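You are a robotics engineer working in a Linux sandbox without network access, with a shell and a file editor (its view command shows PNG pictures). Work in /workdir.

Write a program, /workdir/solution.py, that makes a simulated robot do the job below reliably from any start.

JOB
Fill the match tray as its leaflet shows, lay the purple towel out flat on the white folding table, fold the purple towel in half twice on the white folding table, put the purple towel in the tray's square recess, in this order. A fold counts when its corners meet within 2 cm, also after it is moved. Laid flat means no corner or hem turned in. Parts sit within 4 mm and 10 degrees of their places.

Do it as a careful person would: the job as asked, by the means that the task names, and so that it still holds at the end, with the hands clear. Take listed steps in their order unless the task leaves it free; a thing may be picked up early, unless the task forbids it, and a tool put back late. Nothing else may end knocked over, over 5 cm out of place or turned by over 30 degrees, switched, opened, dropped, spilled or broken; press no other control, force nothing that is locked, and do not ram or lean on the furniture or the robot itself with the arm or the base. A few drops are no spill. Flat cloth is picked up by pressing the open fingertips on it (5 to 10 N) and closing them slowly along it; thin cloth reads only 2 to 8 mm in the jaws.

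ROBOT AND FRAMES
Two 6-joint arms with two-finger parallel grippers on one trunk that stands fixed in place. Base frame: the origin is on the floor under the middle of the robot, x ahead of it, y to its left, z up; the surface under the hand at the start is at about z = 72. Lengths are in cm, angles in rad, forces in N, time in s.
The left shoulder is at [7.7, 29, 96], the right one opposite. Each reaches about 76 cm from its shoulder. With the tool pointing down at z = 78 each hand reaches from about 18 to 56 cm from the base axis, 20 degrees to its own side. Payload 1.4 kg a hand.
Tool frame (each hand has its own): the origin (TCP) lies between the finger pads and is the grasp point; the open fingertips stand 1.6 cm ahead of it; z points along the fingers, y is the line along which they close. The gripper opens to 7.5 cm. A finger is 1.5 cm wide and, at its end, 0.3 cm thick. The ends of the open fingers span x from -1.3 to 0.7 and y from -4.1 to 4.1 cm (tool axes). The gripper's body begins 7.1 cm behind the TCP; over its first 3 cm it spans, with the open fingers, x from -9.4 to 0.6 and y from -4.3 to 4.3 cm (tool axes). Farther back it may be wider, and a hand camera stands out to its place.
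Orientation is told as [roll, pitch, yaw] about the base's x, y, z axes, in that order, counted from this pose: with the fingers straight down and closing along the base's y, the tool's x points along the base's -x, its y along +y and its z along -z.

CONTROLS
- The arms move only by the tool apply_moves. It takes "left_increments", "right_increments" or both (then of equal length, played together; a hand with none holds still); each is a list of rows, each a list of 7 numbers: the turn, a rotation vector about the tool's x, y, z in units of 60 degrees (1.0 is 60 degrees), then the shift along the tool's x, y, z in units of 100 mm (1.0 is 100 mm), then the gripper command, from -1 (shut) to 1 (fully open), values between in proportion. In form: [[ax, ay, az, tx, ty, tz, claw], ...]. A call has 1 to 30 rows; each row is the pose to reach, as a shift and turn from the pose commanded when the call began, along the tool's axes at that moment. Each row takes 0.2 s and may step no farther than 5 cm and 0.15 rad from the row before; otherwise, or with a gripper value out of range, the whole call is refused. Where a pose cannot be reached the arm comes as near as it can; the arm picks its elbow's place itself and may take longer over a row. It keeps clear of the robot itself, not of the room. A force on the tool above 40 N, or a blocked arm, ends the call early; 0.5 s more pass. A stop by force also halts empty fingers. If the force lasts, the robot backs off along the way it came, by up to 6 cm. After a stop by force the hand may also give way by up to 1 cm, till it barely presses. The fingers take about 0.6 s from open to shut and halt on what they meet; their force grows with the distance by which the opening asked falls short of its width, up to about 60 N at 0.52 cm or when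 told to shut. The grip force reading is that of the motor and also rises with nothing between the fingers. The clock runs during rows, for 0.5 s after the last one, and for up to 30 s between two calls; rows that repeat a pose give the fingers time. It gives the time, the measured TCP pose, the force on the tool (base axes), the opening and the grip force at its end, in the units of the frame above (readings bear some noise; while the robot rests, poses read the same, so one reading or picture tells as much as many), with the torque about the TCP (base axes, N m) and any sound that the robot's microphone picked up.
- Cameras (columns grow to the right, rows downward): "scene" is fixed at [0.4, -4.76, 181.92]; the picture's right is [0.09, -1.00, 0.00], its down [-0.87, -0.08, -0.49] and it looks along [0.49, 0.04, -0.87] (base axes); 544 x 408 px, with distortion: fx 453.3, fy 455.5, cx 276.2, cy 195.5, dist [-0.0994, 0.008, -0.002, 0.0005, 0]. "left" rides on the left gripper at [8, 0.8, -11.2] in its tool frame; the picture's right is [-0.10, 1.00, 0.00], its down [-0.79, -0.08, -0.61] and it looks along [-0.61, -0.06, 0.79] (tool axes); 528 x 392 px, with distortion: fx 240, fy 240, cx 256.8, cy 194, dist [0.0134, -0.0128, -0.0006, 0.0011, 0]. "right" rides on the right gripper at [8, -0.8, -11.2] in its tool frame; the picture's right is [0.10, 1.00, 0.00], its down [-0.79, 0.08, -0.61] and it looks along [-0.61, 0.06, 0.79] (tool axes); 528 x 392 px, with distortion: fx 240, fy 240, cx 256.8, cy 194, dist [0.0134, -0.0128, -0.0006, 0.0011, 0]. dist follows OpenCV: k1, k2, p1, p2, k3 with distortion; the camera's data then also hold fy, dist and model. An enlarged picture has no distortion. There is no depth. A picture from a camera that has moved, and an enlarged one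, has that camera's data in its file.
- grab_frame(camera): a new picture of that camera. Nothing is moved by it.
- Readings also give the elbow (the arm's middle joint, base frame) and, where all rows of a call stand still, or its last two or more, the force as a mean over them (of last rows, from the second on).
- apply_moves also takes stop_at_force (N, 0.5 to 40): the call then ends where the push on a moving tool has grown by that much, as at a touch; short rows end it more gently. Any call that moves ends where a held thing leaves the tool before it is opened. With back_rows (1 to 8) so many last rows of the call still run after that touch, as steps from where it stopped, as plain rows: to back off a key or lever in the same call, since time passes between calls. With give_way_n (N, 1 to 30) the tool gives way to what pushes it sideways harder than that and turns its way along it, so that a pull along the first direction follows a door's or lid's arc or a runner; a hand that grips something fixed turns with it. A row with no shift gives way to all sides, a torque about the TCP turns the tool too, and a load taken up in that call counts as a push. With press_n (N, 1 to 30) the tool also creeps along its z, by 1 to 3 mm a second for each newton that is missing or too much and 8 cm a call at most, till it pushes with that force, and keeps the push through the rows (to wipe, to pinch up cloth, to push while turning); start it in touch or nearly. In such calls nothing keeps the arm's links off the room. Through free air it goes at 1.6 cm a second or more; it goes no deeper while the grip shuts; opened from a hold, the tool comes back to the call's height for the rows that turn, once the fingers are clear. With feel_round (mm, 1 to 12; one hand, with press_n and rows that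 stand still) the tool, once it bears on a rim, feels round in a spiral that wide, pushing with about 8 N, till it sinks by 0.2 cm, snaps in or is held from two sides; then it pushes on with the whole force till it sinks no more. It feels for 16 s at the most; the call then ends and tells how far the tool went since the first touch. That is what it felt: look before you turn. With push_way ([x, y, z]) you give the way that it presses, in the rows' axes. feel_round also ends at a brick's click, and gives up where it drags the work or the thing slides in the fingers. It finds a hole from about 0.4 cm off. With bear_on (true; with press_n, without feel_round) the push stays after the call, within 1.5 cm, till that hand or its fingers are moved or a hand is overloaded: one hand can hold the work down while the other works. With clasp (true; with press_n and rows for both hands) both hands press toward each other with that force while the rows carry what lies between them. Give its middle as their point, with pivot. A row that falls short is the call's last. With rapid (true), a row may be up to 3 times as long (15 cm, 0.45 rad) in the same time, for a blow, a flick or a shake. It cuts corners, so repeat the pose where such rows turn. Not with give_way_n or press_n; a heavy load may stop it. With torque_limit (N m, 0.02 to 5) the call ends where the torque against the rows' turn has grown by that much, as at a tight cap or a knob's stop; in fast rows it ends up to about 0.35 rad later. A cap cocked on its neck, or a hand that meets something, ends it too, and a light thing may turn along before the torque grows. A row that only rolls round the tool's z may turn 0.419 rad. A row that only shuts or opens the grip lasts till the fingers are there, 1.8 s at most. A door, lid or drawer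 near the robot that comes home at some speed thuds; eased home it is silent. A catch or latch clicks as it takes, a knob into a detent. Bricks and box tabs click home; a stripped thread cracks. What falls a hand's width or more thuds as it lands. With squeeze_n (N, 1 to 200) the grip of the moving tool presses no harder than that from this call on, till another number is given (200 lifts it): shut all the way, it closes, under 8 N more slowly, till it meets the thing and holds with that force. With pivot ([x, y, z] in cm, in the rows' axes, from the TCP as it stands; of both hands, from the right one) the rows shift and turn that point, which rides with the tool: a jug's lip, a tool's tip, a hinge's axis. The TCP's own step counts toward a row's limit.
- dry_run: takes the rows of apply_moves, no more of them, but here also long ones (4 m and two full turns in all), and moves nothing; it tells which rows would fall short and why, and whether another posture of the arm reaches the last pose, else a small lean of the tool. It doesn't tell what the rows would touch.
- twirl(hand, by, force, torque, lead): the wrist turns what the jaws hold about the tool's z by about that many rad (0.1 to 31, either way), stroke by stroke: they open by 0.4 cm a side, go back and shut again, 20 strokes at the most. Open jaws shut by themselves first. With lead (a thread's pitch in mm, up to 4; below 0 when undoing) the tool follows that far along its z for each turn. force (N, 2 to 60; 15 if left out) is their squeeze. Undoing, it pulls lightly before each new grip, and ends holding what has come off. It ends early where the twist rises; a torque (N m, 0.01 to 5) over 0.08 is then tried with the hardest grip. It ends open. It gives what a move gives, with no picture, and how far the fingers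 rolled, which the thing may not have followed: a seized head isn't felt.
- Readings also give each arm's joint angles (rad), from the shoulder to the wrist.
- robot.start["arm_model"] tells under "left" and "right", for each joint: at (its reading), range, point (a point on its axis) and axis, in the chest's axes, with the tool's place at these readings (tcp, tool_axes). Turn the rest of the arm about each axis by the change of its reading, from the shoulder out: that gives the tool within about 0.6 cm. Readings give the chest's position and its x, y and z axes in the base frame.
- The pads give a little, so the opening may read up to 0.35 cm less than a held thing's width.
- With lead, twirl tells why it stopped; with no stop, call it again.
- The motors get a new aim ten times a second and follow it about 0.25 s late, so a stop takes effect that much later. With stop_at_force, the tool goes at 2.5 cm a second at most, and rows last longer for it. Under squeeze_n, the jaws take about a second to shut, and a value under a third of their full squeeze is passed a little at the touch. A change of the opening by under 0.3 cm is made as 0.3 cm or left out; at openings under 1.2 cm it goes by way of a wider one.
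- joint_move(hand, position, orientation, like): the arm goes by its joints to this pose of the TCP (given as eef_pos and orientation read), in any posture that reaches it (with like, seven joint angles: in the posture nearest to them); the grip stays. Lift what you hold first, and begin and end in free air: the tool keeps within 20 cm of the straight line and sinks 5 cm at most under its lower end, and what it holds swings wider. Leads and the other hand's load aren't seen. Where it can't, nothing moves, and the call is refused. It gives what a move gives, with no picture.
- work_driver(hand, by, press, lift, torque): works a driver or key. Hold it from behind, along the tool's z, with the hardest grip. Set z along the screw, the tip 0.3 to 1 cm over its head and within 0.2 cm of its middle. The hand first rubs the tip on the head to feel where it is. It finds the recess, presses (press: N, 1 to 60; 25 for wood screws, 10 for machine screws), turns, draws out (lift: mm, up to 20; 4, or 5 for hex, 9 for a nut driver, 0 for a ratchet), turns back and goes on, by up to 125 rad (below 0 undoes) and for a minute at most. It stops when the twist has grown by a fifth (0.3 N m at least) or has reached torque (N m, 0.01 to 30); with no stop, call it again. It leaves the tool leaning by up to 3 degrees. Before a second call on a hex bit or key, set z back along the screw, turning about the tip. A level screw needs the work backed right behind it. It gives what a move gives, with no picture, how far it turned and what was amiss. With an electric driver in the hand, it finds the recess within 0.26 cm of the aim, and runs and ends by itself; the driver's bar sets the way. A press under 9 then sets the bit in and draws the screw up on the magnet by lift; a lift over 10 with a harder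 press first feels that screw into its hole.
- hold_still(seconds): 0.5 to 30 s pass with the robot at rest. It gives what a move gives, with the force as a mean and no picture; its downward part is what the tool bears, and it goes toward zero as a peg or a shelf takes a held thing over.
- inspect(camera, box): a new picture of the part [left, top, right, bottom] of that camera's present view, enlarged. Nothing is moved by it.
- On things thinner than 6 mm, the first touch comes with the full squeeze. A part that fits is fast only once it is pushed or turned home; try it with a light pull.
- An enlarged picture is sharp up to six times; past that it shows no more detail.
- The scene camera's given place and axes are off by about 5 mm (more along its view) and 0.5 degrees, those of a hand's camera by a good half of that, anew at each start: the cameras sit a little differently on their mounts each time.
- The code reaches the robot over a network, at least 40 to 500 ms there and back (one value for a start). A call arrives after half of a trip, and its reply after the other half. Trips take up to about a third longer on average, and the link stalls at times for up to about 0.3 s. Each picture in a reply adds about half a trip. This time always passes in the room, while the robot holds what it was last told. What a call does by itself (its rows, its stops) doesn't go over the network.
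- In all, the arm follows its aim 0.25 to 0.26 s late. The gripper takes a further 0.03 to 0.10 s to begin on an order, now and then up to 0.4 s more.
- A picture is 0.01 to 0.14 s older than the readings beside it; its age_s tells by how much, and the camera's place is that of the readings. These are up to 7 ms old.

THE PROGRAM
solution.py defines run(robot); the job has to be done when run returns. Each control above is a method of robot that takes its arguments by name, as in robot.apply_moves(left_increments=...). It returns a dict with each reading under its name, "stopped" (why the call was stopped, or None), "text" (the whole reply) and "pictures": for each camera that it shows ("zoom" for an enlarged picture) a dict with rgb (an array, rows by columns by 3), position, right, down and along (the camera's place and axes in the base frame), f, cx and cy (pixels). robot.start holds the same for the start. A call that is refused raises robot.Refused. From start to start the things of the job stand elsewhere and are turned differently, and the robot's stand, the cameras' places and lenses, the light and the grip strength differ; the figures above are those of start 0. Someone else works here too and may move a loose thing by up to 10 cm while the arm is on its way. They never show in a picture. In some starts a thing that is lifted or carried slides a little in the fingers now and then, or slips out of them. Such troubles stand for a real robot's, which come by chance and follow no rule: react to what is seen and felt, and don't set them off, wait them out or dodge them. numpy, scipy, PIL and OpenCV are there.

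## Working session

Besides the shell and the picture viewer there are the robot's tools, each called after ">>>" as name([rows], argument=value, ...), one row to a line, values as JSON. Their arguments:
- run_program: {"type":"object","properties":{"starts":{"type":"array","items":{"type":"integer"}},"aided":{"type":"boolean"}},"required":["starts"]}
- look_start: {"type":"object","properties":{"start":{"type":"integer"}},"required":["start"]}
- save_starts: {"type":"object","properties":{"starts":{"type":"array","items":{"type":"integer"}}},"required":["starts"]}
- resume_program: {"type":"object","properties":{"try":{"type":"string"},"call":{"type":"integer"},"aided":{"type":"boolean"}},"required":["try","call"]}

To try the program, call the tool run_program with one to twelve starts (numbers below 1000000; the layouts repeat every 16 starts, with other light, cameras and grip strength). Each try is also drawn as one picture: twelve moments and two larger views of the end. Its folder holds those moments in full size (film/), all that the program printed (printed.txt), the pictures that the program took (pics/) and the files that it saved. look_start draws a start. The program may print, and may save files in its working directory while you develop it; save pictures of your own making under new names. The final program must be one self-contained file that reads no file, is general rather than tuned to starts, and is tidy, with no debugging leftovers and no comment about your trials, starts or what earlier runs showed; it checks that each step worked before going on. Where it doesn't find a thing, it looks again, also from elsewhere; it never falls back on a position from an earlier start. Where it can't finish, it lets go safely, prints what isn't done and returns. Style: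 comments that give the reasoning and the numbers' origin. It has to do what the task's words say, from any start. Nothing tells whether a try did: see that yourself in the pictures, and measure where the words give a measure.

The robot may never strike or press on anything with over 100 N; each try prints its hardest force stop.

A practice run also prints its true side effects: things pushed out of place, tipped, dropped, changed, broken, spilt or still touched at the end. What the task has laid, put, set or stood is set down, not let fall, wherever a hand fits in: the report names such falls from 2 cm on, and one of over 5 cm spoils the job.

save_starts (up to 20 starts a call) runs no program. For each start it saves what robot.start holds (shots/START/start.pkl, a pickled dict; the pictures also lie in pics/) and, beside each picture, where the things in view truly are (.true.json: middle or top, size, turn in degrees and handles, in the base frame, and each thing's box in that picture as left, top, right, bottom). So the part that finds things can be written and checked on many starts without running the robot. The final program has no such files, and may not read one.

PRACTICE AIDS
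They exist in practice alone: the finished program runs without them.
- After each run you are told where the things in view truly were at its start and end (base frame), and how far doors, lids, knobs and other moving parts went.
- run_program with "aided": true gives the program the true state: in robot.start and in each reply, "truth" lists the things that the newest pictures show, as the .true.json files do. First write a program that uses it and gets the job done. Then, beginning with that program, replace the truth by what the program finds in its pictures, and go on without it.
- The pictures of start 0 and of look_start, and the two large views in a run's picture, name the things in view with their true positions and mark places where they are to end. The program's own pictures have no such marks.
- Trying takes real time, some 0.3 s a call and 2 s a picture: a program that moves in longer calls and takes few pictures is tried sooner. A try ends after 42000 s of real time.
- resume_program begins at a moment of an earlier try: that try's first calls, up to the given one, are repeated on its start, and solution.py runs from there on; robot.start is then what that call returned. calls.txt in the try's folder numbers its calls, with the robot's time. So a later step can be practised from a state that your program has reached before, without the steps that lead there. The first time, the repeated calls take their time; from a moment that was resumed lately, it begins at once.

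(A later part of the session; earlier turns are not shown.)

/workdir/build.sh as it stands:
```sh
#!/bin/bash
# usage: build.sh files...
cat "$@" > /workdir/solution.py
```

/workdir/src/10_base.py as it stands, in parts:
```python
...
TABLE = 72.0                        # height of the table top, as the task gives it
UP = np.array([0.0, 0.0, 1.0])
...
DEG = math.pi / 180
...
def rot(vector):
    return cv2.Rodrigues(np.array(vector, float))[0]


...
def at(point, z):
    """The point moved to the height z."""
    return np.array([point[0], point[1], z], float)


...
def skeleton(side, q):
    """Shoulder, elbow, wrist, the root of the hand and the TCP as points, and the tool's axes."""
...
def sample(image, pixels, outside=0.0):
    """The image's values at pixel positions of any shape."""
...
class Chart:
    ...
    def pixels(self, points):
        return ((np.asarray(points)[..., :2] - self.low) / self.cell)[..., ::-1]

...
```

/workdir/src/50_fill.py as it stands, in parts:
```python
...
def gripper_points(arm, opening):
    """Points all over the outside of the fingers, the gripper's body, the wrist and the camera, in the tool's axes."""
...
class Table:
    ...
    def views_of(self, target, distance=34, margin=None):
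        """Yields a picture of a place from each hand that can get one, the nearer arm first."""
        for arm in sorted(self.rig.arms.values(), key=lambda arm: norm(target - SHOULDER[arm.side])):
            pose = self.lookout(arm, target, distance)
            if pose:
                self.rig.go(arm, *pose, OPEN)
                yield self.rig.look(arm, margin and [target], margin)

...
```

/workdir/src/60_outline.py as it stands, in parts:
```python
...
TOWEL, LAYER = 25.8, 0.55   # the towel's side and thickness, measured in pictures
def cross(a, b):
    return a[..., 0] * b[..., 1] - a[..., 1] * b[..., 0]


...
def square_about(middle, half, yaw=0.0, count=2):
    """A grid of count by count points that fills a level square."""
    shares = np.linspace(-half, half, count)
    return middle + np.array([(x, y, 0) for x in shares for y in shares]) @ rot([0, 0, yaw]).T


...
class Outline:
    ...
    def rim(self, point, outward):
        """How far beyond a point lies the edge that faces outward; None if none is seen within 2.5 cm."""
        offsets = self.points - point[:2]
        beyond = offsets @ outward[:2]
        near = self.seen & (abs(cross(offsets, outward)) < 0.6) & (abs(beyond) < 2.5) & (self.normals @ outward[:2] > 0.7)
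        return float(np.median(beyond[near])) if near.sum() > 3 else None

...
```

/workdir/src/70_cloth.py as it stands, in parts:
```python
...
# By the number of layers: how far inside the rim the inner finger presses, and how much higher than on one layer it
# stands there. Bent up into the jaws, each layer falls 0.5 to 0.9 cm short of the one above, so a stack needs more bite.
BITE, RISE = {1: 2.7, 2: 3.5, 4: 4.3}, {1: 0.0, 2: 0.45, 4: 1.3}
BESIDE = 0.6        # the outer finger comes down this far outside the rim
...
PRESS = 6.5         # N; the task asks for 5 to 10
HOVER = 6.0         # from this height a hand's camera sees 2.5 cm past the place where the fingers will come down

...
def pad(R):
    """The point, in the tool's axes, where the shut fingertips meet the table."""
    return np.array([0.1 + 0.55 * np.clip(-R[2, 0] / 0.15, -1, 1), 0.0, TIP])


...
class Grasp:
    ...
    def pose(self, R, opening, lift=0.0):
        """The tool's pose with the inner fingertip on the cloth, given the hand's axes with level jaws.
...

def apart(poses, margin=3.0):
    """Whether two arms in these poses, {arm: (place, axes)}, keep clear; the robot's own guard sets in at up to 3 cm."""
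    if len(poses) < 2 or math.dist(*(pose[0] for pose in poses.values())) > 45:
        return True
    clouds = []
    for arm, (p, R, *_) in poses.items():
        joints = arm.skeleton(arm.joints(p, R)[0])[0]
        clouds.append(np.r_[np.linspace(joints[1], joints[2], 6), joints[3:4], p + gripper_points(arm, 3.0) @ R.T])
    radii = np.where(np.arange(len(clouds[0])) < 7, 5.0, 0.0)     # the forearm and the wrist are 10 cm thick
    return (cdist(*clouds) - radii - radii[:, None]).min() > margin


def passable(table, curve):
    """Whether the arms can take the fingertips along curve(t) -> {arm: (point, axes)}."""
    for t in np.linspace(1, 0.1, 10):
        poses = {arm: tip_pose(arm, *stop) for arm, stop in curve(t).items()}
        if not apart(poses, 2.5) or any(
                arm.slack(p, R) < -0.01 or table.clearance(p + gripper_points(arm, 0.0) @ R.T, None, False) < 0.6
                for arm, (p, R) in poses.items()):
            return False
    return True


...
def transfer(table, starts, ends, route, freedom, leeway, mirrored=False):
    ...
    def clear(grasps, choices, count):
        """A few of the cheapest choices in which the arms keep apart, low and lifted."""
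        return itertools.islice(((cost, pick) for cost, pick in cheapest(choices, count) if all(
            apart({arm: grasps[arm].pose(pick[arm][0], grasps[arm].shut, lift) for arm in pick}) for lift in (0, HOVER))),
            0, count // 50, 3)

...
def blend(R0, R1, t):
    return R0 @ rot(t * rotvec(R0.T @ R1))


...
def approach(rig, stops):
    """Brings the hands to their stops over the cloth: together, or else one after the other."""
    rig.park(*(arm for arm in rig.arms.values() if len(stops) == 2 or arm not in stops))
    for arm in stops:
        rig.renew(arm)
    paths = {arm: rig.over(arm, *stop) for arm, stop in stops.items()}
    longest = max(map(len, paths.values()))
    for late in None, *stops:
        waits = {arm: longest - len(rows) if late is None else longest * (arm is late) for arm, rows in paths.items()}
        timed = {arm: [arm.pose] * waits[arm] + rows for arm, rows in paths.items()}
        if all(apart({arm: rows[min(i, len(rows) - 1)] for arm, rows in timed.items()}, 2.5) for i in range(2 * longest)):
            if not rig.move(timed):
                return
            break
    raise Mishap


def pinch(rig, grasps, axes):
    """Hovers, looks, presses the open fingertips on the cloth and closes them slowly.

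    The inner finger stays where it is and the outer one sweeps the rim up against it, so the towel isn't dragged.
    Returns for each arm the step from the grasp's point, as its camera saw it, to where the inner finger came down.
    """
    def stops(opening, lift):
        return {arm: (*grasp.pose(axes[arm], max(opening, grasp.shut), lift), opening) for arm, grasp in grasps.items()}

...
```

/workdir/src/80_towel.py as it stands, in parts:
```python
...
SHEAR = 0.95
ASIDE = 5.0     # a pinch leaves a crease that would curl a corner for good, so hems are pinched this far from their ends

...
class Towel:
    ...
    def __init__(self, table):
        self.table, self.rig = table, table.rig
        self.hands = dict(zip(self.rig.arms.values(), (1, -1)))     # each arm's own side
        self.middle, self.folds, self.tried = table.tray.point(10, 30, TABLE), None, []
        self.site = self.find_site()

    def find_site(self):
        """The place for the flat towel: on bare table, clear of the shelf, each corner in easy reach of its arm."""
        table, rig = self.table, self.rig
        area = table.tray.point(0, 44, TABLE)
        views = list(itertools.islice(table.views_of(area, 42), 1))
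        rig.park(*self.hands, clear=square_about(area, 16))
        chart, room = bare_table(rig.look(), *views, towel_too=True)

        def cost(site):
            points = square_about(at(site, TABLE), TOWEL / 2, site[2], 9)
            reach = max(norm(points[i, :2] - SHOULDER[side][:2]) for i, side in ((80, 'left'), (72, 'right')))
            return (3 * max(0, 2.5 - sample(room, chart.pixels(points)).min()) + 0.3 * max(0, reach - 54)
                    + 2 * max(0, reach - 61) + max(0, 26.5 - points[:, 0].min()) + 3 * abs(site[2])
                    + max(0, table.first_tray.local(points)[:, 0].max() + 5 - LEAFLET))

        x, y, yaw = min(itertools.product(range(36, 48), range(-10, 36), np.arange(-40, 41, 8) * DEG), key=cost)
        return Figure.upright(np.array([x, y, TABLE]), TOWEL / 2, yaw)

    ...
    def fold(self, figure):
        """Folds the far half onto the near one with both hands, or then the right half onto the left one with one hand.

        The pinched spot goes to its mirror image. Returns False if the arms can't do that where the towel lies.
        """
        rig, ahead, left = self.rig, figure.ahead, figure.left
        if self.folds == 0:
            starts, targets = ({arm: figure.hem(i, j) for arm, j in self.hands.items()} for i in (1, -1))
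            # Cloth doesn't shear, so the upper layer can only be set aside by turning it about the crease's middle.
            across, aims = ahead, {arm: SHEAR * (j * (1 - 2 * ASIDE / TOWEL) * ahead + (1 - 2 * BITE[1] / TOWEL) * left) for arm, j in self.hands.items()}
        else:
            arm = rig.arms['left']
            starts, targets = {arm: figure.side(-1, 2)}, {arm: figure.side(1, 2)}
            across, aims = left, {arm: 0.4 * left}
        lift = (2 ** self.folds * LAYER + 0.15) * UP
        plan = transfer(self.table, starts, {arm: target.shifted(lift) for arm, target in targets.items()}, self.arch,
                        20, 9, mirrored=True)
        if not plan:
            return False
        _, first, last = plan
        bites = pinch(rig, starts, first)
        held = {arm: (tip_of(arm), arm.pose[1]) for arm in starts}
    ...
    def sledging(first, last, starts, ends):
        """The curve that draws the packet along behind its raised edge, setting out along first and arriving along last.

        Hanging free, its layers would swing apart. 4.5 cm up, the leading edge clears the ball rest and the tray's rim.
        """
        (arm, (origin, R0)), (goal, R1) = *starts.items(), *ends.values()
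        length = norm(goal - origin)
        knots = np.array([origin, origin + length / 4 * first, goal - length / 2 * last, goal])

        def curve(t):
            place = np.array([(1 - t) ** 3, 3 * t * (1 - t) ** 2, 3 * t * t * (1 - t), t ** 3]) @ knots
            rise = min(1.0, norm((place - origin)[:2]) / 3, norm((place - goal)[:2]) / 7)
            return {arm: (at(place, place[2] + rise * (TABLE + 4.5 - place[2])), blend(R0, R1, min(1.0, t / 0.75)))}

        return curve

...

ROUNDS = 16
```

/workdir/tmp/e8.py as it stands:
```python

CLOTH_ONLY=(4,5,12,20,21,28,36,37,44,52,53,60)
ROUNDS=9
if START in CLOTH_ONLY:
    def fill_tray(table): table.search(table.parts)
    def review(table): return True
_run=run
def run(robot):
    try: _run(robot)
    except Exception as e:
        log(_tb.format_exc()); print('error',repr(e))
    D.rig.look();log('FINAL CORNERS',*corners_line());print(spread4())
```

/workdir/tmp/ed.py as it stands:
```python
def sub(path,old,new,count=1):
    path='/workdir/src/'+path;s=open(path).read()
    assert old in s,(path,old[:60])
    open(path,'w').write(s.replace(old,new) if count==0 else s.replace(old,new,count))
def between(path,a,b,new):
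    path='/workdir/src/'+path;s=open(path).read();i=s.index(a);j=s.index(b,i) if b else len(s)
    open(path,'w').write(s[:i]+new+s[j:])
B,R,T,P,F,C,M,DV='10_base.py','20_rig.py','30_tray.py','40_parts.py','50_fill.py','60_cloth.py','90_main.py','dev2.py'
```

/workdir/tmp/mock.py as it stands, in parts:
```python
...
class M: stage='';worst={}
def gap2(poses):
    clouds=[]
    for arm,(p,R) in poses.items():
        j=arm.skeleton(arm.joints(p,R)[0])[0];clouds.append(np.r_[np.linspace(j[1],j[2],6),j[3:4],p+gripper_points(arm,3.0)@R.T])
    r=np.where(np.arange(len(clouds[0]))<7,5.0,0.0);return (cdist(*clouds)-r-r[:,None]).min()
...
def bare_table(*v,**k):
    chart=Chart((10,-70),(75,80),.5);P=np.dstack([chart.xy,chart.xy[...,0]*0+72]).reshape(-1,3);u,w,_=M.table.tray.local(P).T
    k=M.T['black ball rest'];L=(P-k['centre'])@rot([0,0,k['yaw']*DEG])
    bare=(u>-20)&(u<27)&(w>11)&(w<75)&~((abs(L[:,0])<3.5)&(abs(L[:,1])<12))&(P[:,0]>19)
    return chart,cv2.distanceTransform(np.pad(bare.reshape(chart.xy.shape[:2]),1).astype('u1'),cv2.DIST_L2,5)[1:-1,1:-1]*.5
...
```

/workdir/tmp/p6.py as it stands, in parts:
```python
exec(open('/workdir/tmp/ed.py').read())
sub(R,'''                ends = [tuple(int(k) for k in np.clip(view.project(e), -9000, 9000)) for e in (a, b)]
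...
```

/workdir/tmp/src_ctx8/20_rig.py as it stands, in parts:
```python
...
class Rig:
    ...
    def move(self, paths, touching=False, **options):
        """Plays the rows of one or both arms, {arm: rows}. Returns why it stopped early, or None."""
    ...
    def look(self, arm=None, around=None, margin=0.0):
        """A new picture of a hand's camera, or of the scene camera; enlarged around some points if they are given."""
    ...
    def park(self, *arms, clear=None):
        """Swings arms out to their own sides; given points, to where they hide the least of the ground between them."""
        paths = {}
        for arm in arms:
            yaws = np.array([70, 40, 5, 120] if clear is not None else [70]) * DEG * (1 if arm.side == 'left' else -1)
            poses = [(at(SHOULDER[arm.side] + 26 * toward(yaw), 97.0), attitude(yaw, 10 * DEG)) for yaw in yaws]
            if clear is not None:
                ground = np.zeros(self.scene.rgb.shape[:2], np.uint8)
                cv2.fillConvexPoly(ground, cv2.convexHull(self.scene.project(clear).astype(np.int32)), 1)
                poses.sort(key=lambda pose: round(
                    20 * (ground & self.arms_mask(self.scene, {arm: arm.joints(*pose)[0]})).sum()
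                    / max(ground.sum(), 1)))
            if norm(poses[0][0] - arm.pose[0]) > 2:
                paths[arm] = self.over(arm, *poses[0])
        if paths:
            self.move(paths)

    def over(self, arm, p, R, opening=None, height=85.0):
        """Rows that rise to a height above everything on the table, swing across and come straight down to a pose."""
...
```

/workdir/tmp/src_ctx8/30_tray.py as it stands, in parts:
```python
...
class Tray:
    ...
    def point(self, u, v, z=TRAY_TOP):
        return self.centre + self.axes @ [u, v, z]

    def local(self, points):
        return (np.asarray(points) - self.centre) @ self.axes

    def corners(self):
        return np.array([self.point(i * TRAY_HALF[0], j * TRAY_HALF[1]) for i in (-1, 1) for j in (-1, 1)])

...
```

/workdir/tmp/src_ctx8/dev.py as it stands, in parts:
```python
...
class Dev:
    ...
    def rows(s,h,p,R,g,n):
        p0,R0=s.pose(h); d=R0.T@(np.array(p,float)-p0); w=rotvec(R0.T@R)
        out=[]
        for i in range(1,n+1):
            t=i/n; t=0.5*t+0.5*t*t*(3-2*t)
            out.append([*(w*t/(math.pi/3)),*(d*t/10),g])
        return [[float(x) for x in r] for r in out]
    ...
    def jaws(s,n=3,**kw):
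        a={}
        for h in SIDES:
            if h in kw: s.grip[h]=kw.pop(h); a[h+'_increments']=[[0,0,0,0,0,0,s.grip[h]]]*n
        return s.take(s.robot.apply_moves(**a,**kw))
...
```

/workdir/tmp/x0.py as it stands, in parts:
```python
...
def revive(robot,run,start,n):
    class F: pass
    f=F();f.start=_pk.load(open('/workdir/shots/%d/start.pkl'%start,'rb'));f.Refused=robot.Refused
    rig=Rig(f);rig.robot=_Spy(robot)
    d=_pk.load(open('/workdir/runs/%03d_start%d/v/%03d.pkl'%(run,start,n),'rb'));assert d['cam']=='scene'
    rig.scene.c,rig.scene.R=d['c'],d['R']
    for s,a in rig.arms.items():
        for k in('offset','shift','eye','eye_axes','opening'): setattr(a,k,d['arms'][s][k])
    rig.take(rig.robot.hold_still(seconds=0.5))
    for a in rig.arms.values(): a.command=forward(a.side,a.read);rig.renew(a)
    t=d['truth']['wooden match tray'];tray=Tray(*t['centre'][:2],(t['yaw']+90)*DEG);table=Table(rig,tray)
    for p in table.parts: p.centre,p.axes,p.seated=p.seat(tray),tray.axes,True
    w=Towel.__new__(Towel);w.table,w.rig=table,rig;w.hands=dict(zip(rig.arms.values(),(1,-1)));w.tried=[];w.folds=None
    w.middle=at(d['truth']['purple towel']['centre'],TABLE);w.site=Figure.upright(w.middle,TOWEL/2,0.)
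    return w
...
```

```bash
cd /workdir; cp -r src src_bak_ctx12; cat > tmp/p1.py <<'EOF'
exec(open('/workdir/tmp/ed.py').read())
W='80_towel.py'; C='70_cloth.py'; O='60_outline.py'
sub(C,"{1: 2.7, 2: 3.5, 4: 4.3}","{1: 2.7, 2: 3.5, 4: 3.1}")
sub(C,"""# stands there. Bent up into the jaws, each layer falls 0.5 to 0.9 cm short of the one above, so a stack needs more bite.""",
"""# stands there. Bent up into the jaws, a loose layer falls 0.8 cm short of the one above, so two need more bite. Four are
# only taken at a crease, where they hold each other, and where a deep bite would draw the upper ones into the jaws.""")
between(C,"def apart(poses","def passable",'''def spacing(poses):
    """How near two arms in these poses, {arm: (place, axes)}, come to each other."""
    if len(poses) < 2 or math.dist(*(pose[0] for pose in poses.values())) > 55:
        return 20.0
    clouds = []
    for arm, (p, R, *_) in poses.items():
        joints = arm.skeleton(arm.joints(p, R)[0])[0]
        clouds.append(np.r_[np.linspace(joints[0], joints[1], 6), np.linspace(joints[1], joints[2], 6)[1:], joints[3:4],
                            p + gripper_points(arm, 3.0) @ R.T])
    # The links are 10 cm thick; the robot's own guard gives the upper arms, with their motors, a wider berth.
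    radii = np.pad([7.0] * 6 + [5.0] * 6, (0, len(clouds[0]) - 12))
    return (cdist(*clouds) - radii - radii[:, None]).min()


def in_turns(paths):
    """Times the arms' rows, together or one after the other, so that they keep apart: (least spacing, rows)."""
    longest, options = max(map(len, paths.values())), []
    for late in None, *paths:
        waits = {arm: longest - len(rows) if late is None else longest * (arm is late) for arm, rows in paths.items()}
        timed = {arm: [arm.pose] * waits[arm] + rows for arm, rows in paths.items()}
        options.append((min(spacing({arm: rows[min(i, len(rows) - 1)] for arm, rows in timed.items()})
                            for i in range(3, 2 * longest + 3)), timed))
        if options[-1][0] > GUARD:
            break
    return max(options, key=lambda option: option[0])


''')
sub(C,"if not apart(poses, 2.5) or any(","if spacing(poses) < GUARD or any(")
sub(C,"""            apart({arm: grasps[arm].pose(pick[arm][0], grasps[arm].shut, lift) for arm in pick}) for lift in (0, HOVER))),
            0, count // 50, 3)""","""            spacing({arm: grasps[arm].pose(pick[arm][0], grasps[arm].shut, lift) for arm in pick}) > GUARD + 0.5
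            for lift in (0, HOVER))), 0, count // 50, 3)""")
between(C,"    paths = {arm: rig.over(arm, *stop) for arm, stop in stops.items()}\n    longest","def pinch(",'''    least, paths = in_turns({arm: rig.over(arm, *stop) for arm, stop in stops.items()})
    if least < GUARD or rig.move(paths):
        raise Mishap


''')
sub(C,"HOVER = 6.0 ","GUARD = 2.5         # the robot stops arms that come about this near to each other\nHOVER = 6.0 ")
sub(R,"""        if paths:
            self.move(paths)

    def over""","""        if paths:
            self.move(in_turns(paths)[1])

    def over""")
sub(W,"""        Hanging free, its layers would swing apart. 4.5 cm up, the leading edge clears the ball rest and the tray's rim.
""","""        Hanging free, its layers would swing apart. 4.5 cm up, the leading edge clears the ball rest and the tray's rim.
        The hand, which has rolled by 30 degrees for the pinch, is upright on the way, so that the layers bend less.
""")
sub(W,"""            return {arm: (at(place, place[2] + rise * (TABLE + 4.5 - place[2])), blend(R0, R1, min(1.0, t / 0.75)))}
""","""            roll = np.interp(t, (0, 0.04, 0.97, 1), (0, 30 * DEG, 30 * DEG, 0)) * np.cross(first, UP)
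            return {arm: (at(place, place[2] + rise * (TABLE + 4.5 - place[2])), rot(roll) @ blend(R0, R1, min(1.0, t / 0.75)))}
""")
sub(W,"across, aims = left, {arm: 0.4 * left}","across, aims = left, {arm: 0.5 * left}")
sub(W,"""            return (3 * max(0, 2.5 - sample(room, chart.pixels(points)).min()) + 0.3""","""            # The towel lands up to 2.5 cm off, and on its right a finger has to come down beside it later.
            free = sample(room, chart.pixels(points)).reshape(9, 9)
            return (3 * max(0, 2.5 - free.min()) + 1.5 * max(0, 4.5 - free[:5, 0].min()) + 0.3""")
sub(W,"""

ROUNDS = 16
""","")
sub(W,"ASIDE = 5.0 ","ROUNDS = 16     # looks at the towel, each followed by one step; the job usually takes five or six\nASIDE = 5.0 ")
EOF
python3 tmp/p1.py; tail -5 src/80_towel.py; cat tmp/lib.py | head -40; sed -i 's/^def gap2(poses):/def gap2(poses): return spacing(poses)\ndef gap2_old(poses):/' tmp/mock.py; time python3 tmp/mock.py "list(range(16))"
```

```text
                    self.folds = None
                    self.spread(holds)
            except (Mishap, self.rig.robot.Refused):
                self.put_down()
        raise Trouble('the towel would not ' + ('lie flat' if self.folds is None else 'stay folded'))
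import glob,pickle,json,time,sys
for f in sorted(glob.glob('/workdir/src/[1-8]0_*.py')): exec(compile(open(f).read(),f,'exec'))
np.set_printoptions(precision=2,suppress=True,linewidth=190)
def truth(s): return {t['name']:t for t in json.load(open(f'/workdir/shots/{s}/pics/000_scene.true.json'))['things']}
class Fake:
    def __init__(s,start): s.start=start
def rig_of(s): return Rig(Fake(pickle.load(open(f'/workdir/shots/{s}/start.pkl','rb'))))
def u8(v): return np.clip(v.rgb[:,:,::-1]*220,0,255).astype('u1').copy()
def sheet(ims,n,w=None,out='/workdir/tmp/a.png'):
    w=w or min(544,1632//n);h=w*3//4
    ims=[cv2.resize(i,(w,h),interpolation=cv2.INTER_AREA) for i in ims]
    while len(ims)%n: ims.append(ims[0]*0)
    cv2.imwrite(out,np.vstack([np.hstack(ims[i:i+n]) for i in range(0,len(ims),n)]))
NAMES={'white ball':'white match ball','red ball':'red match ball','yellow ball':'yellow match ball','blue chalk':'blue match chalk','green chalk':'green match chalk','timer':'sand shot timer','pick':'capped tip pick','shaper':'round tip shaper'}
def rundir(r,s): return '/workdir/runs/%03d_start%d'%(r,s)
def load(r,s,n):
    d=pickle.load(open(rundir(r,s)+'/v/%03d.pkl'%n,'rb'));v=View.__new__(View);v.__dict__=d
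    v.rgb=cv2.imdecode(d['png'],1).astype('f4')/d['white'];v.hidden=cv2.imdecode(d['hid'],0)
    v.smooth=cv2.GaussianBlur(v.rgb,(0,0),.7);v.hsv=cv2.cvtColor(v.smooth,cv2.COLOR_RGB2HSV);v.n=n
    return v
def views(r,s): return (load(r,s,n) for n in range(len(glob.glob(rundir(r,s)+'/v/*.pkl'))))
def show(v,hid=False,label=None):
    im=u8(v)
    if hid: cv2.drawContours(im,cv2.findContours(v.hidden,cv2.RETR_LIST,cv2.CHAIN_APPROX_SIMPLE)[0],-1,(255,255,0),1)
    cv2.putText(im,label or f'{v.n} {v.tag}',(4,22),0,.8,(0,255,255),2);return im
def dots(im,px,col=(0,255,0),r=1):
    for p in np.reshape(px,(-1,2)):
        if np.isfinite(p).all() and abs(p).max()<5000: cv2.circle(im,(int(round(p[0])),int(round(p[1]))),r,col,-1)
    return im
0 tray [ 39.5 -29.9] site [41. 15.] -8 [True, True] 6s spread1 [(-98,18),(82,31)] >[(-98,18),(82,31)] spread-1 [(-98,25),(82,25)] >[(-98,25),(82,25)] fold1 [(-98,18),(82,31)] >[(-98,18),(82,31)] fold2 [(-8,10)] >[(-8,10)] stow [(-8,10)] >[(0,10)]
       {'spread1': [0.03, 4.89, 3.03], 'spread-1': [0.03, 4.68, 3.36], 'fold1': [0.27, 4.93, 3.65], 'fold2': [0.41, 3.77, 9.0], 'stow': [0.27, 3.8, 9.0]}
1 tray [ 39.5 -34.9] site [40.  9.] 0 [True, True] 6s spread1 [(-90,18),(90,31)] >[(-90,18),(90,31)] spread-1 [(-90,25),(90,25)] >[(-90,25),(90,25)] fold1 [(-90,18),(90,31)] >[(-90,18),(90,31)] fold2 [(0,10)] >[(0,10)] stow [(0,10)] >[(0,10)]
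       {'spread1': [0.15, 5.61, 3.03], 'spread-1': [0.03, 6.1, 3.31], 'fold1': [0.41, 5.52, 3.65], 'fold2': [0.41, 4.59, 9.0], 'stow': [0.26, 3.8, 9.0]}
2 tray [59.7  3.2] site [43. 33.] -40 ["Trouble('no place on the towel could be reached')"] 2s 
       {}
3 tray [ 34.5 -19.9] site [41. 25.] -8 [True, True] 4s spread1 [(-108,10),(62,41)] >[(-88,25),(62,41)] spread-1 [(-88,18),(82,31)] >[(-88,18),(82,31)] fold1 [(-98,18),(62,41)] >[(-98,18),(-258,41)] fold2 [(-8,10)] >[(-8,10)] stow [(12,31)] >[(30,10)]
       {'spread1': [0.01, 3.38, 3.58], 'spread-1': [0.03, 4.52, 3.15], 'fold1': [0.09, 5.28, 3.82], 'fold2': [0.41, 3.77, 9.0], 'stow': [0.3, 1.24, 9.0]}
4 tray [ 39.5 -29.9] site [41. 15.] -8 [True, True] 6s spread1 [(-98,18),(82,31)] >[(-98,18),(82,31)] spread-1 [(-98,25),(82,25)] >[(-98,25),(82,25)] fold1 [(-98,18),(82,31)] >[(-98,18),(82,31)] fold2 [(-8,10)] >[(-8,10)] stow [(-8,10)] >[(0,10)]
       {'spread1': [0.03, 4.89, 3.03], 'spread-1': [0.03, 4.68, 3.36], 'fold1': [0.27, 4.93, 3.65], 'fold2': [0.41, 3.77, 9.0], 'stow': [0.27, 3.8, 9.0]}
5 tray [ 34.5 -34.9] site [40. 10.] 0 [True, True] 6s spread1 [(-90,18),(90,31)] >[(-90,18),(90,31)] spread-1 [(-90,25),(90,25)] >[(-90,25),(90,25)] fold1 [(-90,18),(90,31)] >[(-90,18),(90,31)] fold2 [(0,10)] >[(0,10)] stow [(20,10)] >[(40,18)]
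       {'spread1': [0.13, 6.84, 3.03], 'spread-1': [0.03, 6.1, 3.31], 'fold1': [0.41, 5.52, 3.65], 'fold2': [0.41, 4.59, 9.0], 'stow': [0.31, 1.5, 9.0]}
6 tray [ 39.5 -29.9] site [41. 15.] -8 [True, True] 6s spread1 [(-98,18),(82,31)] >[(-98,18),(82,31)] spread-1 [(-98,25),(82,25)] >[(-98,25),(82,25)] fold1 [(-98,18),(82,31)] >[(-98,18),(82,31)] fold2 [(-8,10)] >[(-8,10)] stow [(-8,10)] >[(0,10)]
       {'spread1': [0.03, 4.89, 3.03], 'spread-1': [0.03, 4.68, 3.36], 'fold1': [0.27, 4.93, 3.65], 'fold2': [0.41, 3.77, 9.0], 'stow': [0.27, 3.8, 9.0]}
7 tray [ 34.5 -34.9] site [40. 10.] 0 [True, True] 6s spread1 [(-90,18),(90,31)] >[(-90,18),(90,31)] spread-1 [(-90,25),(90,25)] >[(-90,25),(90,25)] fold1 [(-90,18),(90,31)] >[(-90,18),(90,31)] fold2 [(0,10)] >[(0,10)] stow [(20,10)] >[(40,18)]
       {'spread1': [0.13, 6.84, 3.03], 'spread-1': [0.03, 6.1, 3.31], 'fold1': [0.41, 5.52, 3.65], 'fold2': [0.41, 4.59, 9.0], 'stow': [0.32, 1.5, 9.0]}
8 tray [ 34.5 -34.9] site [40. 10.] 0 [True, True] 6s spread1 [(-90,18),(90,31)] >[(-90,18),(90,31)] spread-1 [(-90,25),(90,25)] >[(-90,25),(90,25)] fold1 [(-90,18),(90,31)] >[(-90,18),(90,31)] fold2 [(0,10)] >[(0,10)] stow [(20,10)] >[(40,18)]
       {'spread1': [0.13, 6.84, 3.03], 'spread-1': [0.03, 6.1, 3.31], 'fold1': [0.41, 5.52, 3.65], 'fold2': [0.41, 4.59, 9.0], 'stow': [0.31, 1.5, 9.0]}
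9 tray [ 39.5 -29.9] site [43. 17.] -16 [True, True] 5s spread1 [(-106,18),(74,31)] >[(-106,18),(74,31)] spread-1 [(-106,18),(74,31)] >[(-106,18),(74,31)] fold1 [(-106,18),(74,31)] >[(-106,18),(74,31)] fold2 [(-16,10)] >[(-16,10)] stow [(-16,10)] >[(0,10)]
       {'spread1': [0.01, 5.44, 2.94], 'spread-1': [0.03, 4.37, 3.17], 'fold1': [0.11, 5.72, 3.65], 'fold2': [0.41, 4.34, 9.0], 'stow': [0.26, 3.69, 9.0]}
10 tray [ 39.5 -29.9] site [41. 14.] -8 [True, True] 6s spread1 [(-98,18),(82,31)] >[(-98,18),(82,31)] spread-1 [(-98,25),(82,25)] >[(-98,25),(82,25)] fold1 [(-98,18),(82,31)] >[(-98,18),(82,31)] fold2 [(-8,10)] >[(-8,10)] stow [(-8,10)] >[(0,10)]
       {'spread1': [0.03, 4.11, 3.03], 'spread-1': [0.03, 4.68, 3.34], 'fold1': [0.27, 4.93, 3.65], 'fold2': [0.41, 3.77, 9.0], 'stow': [0.27, 3.8, 9.0]}
11 tray [ 34.5 -19.9] site [41. 24.] -8 [True, True] 4s spread1 [(-98,10),(72,41)] >[(-98,10),(72,41)] spread-1 [(-98,18),(82,31)] >[(-98,18),(82,31)] fold1 [(-98,10),(72,41)] >[(-98,10),(-268,41)] fold2 [(-8,10)] >[(-8,10)] stow [(12,25)] >[(30,10)]
       {'spread1': [0.01, 2.42, 3.04], 'spread-1': [0.01, 4.54, 3.35], 'fold1': [0.25, 5.58, 3.82], 'fold2': [0.41, 3.77, 9.0], 'stow': [0.3, 1.24, 9.0]}
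12 tray [ 34.5 -39.9] site [40.  6.] 0 [True, True] 6s spread1 [(-90,25),(90,25)] >[(-90,25),(90,25)] spread-1 [(-90,25),(90,25)] >[(-90,25),(90,25)] fold1 [(-90,25),(90,25)] >[(-90,25),(90,25)] fold2 [(0,10)] >[(0,10)] stow [(0,2)] >[(0,2)]
       {'spread1': [0.23, 8.58, 3.11], 'spread-1': [0.03, 6.1, 3.27], 'fold1': [0.39, 5.52, 3.74], 'fold2': [0.35, 4.59, 9.0], 'stow': [0.3, 0.64, 9.0]}
13 tray [ 39.5 -29.9] site [41. 15.] -8 [True, True] 5s spread1 [(-98,18),(82,31)] >[(-98,18),(82,31)] spread-1 [(-98,25),(82,25)] >[(-98,25),(82,25)] fold1 [(-98,18),(82,31)] >[(-98,18),(82,31)] fold2 [(-8,10)] >[(-8,10)] stow [(-8,10)] >[(0,10)]
       {'spread1': [0.03, 4.89, 3.03], 'spread-1': [0.03, 4.68, 3.36], 'fold1': [0.27, 4.93, 3.65], 'fold2': [0.41, 3.77, 9.0], 'stow': [0.27, 3.8, 9.0]}
14 tray [ 39.5 -29.9] site [41. 15.] -8 [True, True] 6s spread1 [(-98,18),(82,31)] >[(-98,18),(82,31)] spread-1 [(-98,25),(82,25)] >[(-98,25),(82,25)] fold1 [(-98,18),(82,31)] >[(-98,18),(82,31)] fold2 [(-8,10)] >[(-8,10)] stow [(-8,10)] >[(0,10)]
       {'spread1': [0.03, 4.89, 3.03], 'spread-1': [0.03, 4.68, 3.36], 'fold1': [0.27, 4.93, 3.65], 'fold2': [0.41, 3.77, 9.0], 'stow': [0.27, 3.8, 9.0]}
15 tray [ 39.5 -34.9] site [40.  8.] 0 [True, True] 6s spread1 [(-90,18),(90,31)] >[(-90,18),(90,31)] spread-1 [(-90,25),(90,25)] >[(-90,25),(90,25)] fold1 [(-90,25),(90,25)] >[(-90,25),(90,25)] fold2 [(0,10)] >[(0,10)] stow [(0,10)] >[(0,10)]
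       {'spread1': [0.18, 4.88, 3.03], 'spread-1': [0.03, 6.1, 3.31], 'fold1': [0.31, 5.52, 3.74], 'fold2': [0.41, 4.59, 9.0], 'stow': [0.26, 3.8, 9.0]}
real	1m25.325s
user	1m23.740s
sys	0m0.314s
```

```bash
cd /workdir; cat > tmp/p2.py <<'EOF'
exec(open('/workdir/tmp/ed.py').read())
W='80_towel.py'; C='70_cloth.py'; O='60_outline.py'
sub(W,"""        self.site = self.find_site()

    def find_site(self):
        \"\"\"The place for the flat towel: on bare table, clear of the shelf, each corner in easy reach of its arm.\"\"\"
        table, rig = self.table, self.rig
        area = table.tray.point(0, 44, TABLE)
        views = list(itertools.islice(table.views_of(area, 42), 1))
        rig.park(*self.hands, clear=square_about(area, 16))
        chart, room = bare_table(rig.look(), *views, towel_too=True)

        def cost(site):""","""        area = table.tray.point(0, 44, TABLE)
        views = list(itertools.islice(table.views_of(area, 42), 1))
        self.rig.park(*self.hands, clear=square_about(area, 16))
        self.chart, self.bare = bare_table(self.rig.look(), *views, towel_too=True)
        self.site = self.find_site()

    def room(self, points):
        \"\"\"How far the bare table reaches around these points.\"\"\"
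        return sample(self.bare, self.chart.pixels(points))

    def find_site(self):
        \"\"\"The place for the flat towel: on bare table, clear of the shelf, each corner in easy reach of its arm.\"\"\"
        def cost(site):""")
sub(W,"free = sample(room, chart.pixels(points)).reshape(9, 9)","free = self.room(points).reshape(9, 9)")
sub(W,"max(0, table.first_tray.local(points)","max(0, self.table.first_tray.local(points)")
sub(W,"""        if self.folds == 0:
            starts, targets""","""        if self.folds == 0:
            if self.room(figure.corners[-1, -1] + TOWEL / 4 * ahead) < min(1.2, self.room(self.site.corners[-1, -1]) - 2):
                return False    # the second fold's outer finger would come down on something
            starts, targets""")
EOF
python3 tmp/p2.py; sed -n '/^def bare_table/,/^def /p' src/*.py | head -40; python3 tmp/mock.py "[0,3]"; cat tmp/sq.py tmp/fo.py
```

```text
def bare_table(*views, towel_too=False):
    """A chart of the table, and on it how far (cm) each place is from anything that is not plain, white table.

    With towel_too, the towel and its shadow count as table.
    """
    chart, bare = Chart((10, -70), (75, 80), 0.5), False
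    for view in views:
        white = (view.hsv[..., 2] > 0.55) & (view.hsv[..., 1] < 0.2) & (view.hidden == 0)
        bare |= chart.draw(view, white.astype(np.float32), TABLE) > 0.6
        if towel_too:
            bare |= cv2.dilate(chart.draw(view, purple(view), TABLE), np.ones((7, 7), np.uint8)) > 0.5
    return chart, cv2.distanceTransform(np.pad(bare, 1).astype(np.uint8), cv2.DIST_L2, 5)[1:-1, 1:-1] * chart.cell


def fingertips(rig, arm):
0 tray [ 39.5 -29.9] site [41. 15.] -8 [True, True] 6s spread1 [(-98,18),(82,31)] >[(-98,18),(82,31)] spread-1 [(-98,25),(82,25)] >[(-98,25),(82,25)] fold1 [(-98,18),(82,31)] >[(-98,18),(82,31)] fold2 [(-8,10)] >[(-8,10)] stow [(-8,10)] >[(0,10)]
       {'spread1': [0.03, 4.89, 3.03], 'spread-1': [0.03, 4.68, 3.36], 'fold1': [0.27, 4.93, 3.65], 'fold2': [0.41, 3.77, 9.0], 'stow': [0.27, 3.8, 9.0]}
3 tray [ 34.5 -19.9] site [41. 25.] -8 [True, True] 5s spread1 [(-108,10),(62,41)] >[(-88,25),(62,41)] spread-1 [(-88,18),(82,31)] >[(-88,18),(82,31)] fold1 [(-98,18),(62,41)] >[(-98,18),(-258,41)] fold2 [(-8,10)] >[(-8,10)] stow [(12,31)] >[(30,10)]
       {'spread1': [0.01, 3.38, 3.58], 'spread-1': [0.03, 4.52, 3.15], 'fold1': [0.09, 5.28, 3.82], 'fold2': [0.41, 3.77, 9.0], 'stow': [0.3, 1.24, 9.0]}
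import sys,re
run=sys.argv[1]
for s in sys.argv[2:]:
    L=open(f'runs/{run}_start{s}/dev.txt').read().split('\n');out=[];on=False
    for i,l in enumerate(L):
        if 'find_site' in l: on=True;out.append(re.sub(r'\s+',' ',l.split('find_site')[1]))
        if not on: continue
        if '] see ' in l and 'RAISED' not in l: out.append('| p%s %s'%(re.search(r'p(\d+)\]',l).group(1),L[i+1].split('open')[1].split('top')[0].strip()))
        elif 'plan_spread' in l and 'cost' in l: out.append('h'+''.join(re.findall(r'\((\d), array',l)))
        elif ' pinch [' in l: out.append('g'+'/'.join(re.findall(r"'gap', ([\d.]+)",l)))
        elif 'found_by' in l and 'None' in l: out.append('NF')
        elif 'PLAY STOP' in l: out.append('STOP(%s)'%l.split('PLAY STOP')[1][1:11])
        elif '] fold True' in l: out.append('FOLD')
        elif 'follow RAISED' in l: out.append('X')
        elif 'stowed' in l: out.append('STOWED'+l.split('stowed')[1][:6]+l[l.find('maxH'):][:10])
    print(s,' '.join(out))
# fo.py RUN starts: corner offsets after each fold / stow, in the towel's axes (ahead,left), relative to the bottom near-right corner
import sys,re,numpy as np
np.set_printoptions(precision=1,suppress=True,linewidth=200,floatmode='fixed',sign=' ')
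for s in sys.argv[2:]:
    L=open(f'/workdir/runs/{sys.argv[1]}_start{s}/dev.txt').read().split('\n');last=None;n=0;pend=False
    for i,l in enumerate(L):
        if '] fold True' in l: pend=True;n+=1
        if 'TRUE open' in l or 'CORNERS' in l:
            o=np.array(eval(re.search(r'(\[\[.*\]\])',l)[1]));op=float(l.split('open')[1].split()[0])
            if op>0.93:
                m=o.mean(0);e=[o[1]-o[0],o[2]-o[1]];a=max([k*x for x in e for k in(1,-1)],key=lambda x:x[0]);a=a/np.linalg.norm(a);lf=np.cross([0,0,1],a);A=np.array([a,lf,[0,0,1]])
                idx={(i,j):int((o@(i*a+j*lf)).argmax()) for i in(1,-1) for j in(1,-1)};order=[idx[-1,-1],idx[1,-1],idx[1,1],idx[-1,1]];n=0;o0=o
            elif pend or 'CORNERS' in l:
                p=(o[order]-[0,0,72.3])@A.T
                if n==1: print(s,'fold1 R',p[1]-p[0],'L',p[2]-p[3],'moved',((o-o0)[order]@A.T)[[0,3],:2].ravel())
                else: print(s,'  fold2' if pend else '  later',*(q-p[0]*[1,1,0] for q in p),'max %.2f'%max(np.hypot(*(x-y)[:2]) for x in p for y in p))
            pend=False
```

```bash
cd /workdir; sed -i 's/w.middle=at(d\[/w.chart=Chart((10,-70),(75,80),.5);w.bare=np.full(w.chart.xy.shape[:2],9,"f4");w.middle=at(d[/' tmp/x0.py; ./build.sh src/[1-9]0_*.py src/dev2.py tmp/hooks.py tmp/e8.py; python3 -c "import ast;ast.parse(open('/workdir/solution.py').read())"
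```

```text
(no output)
```

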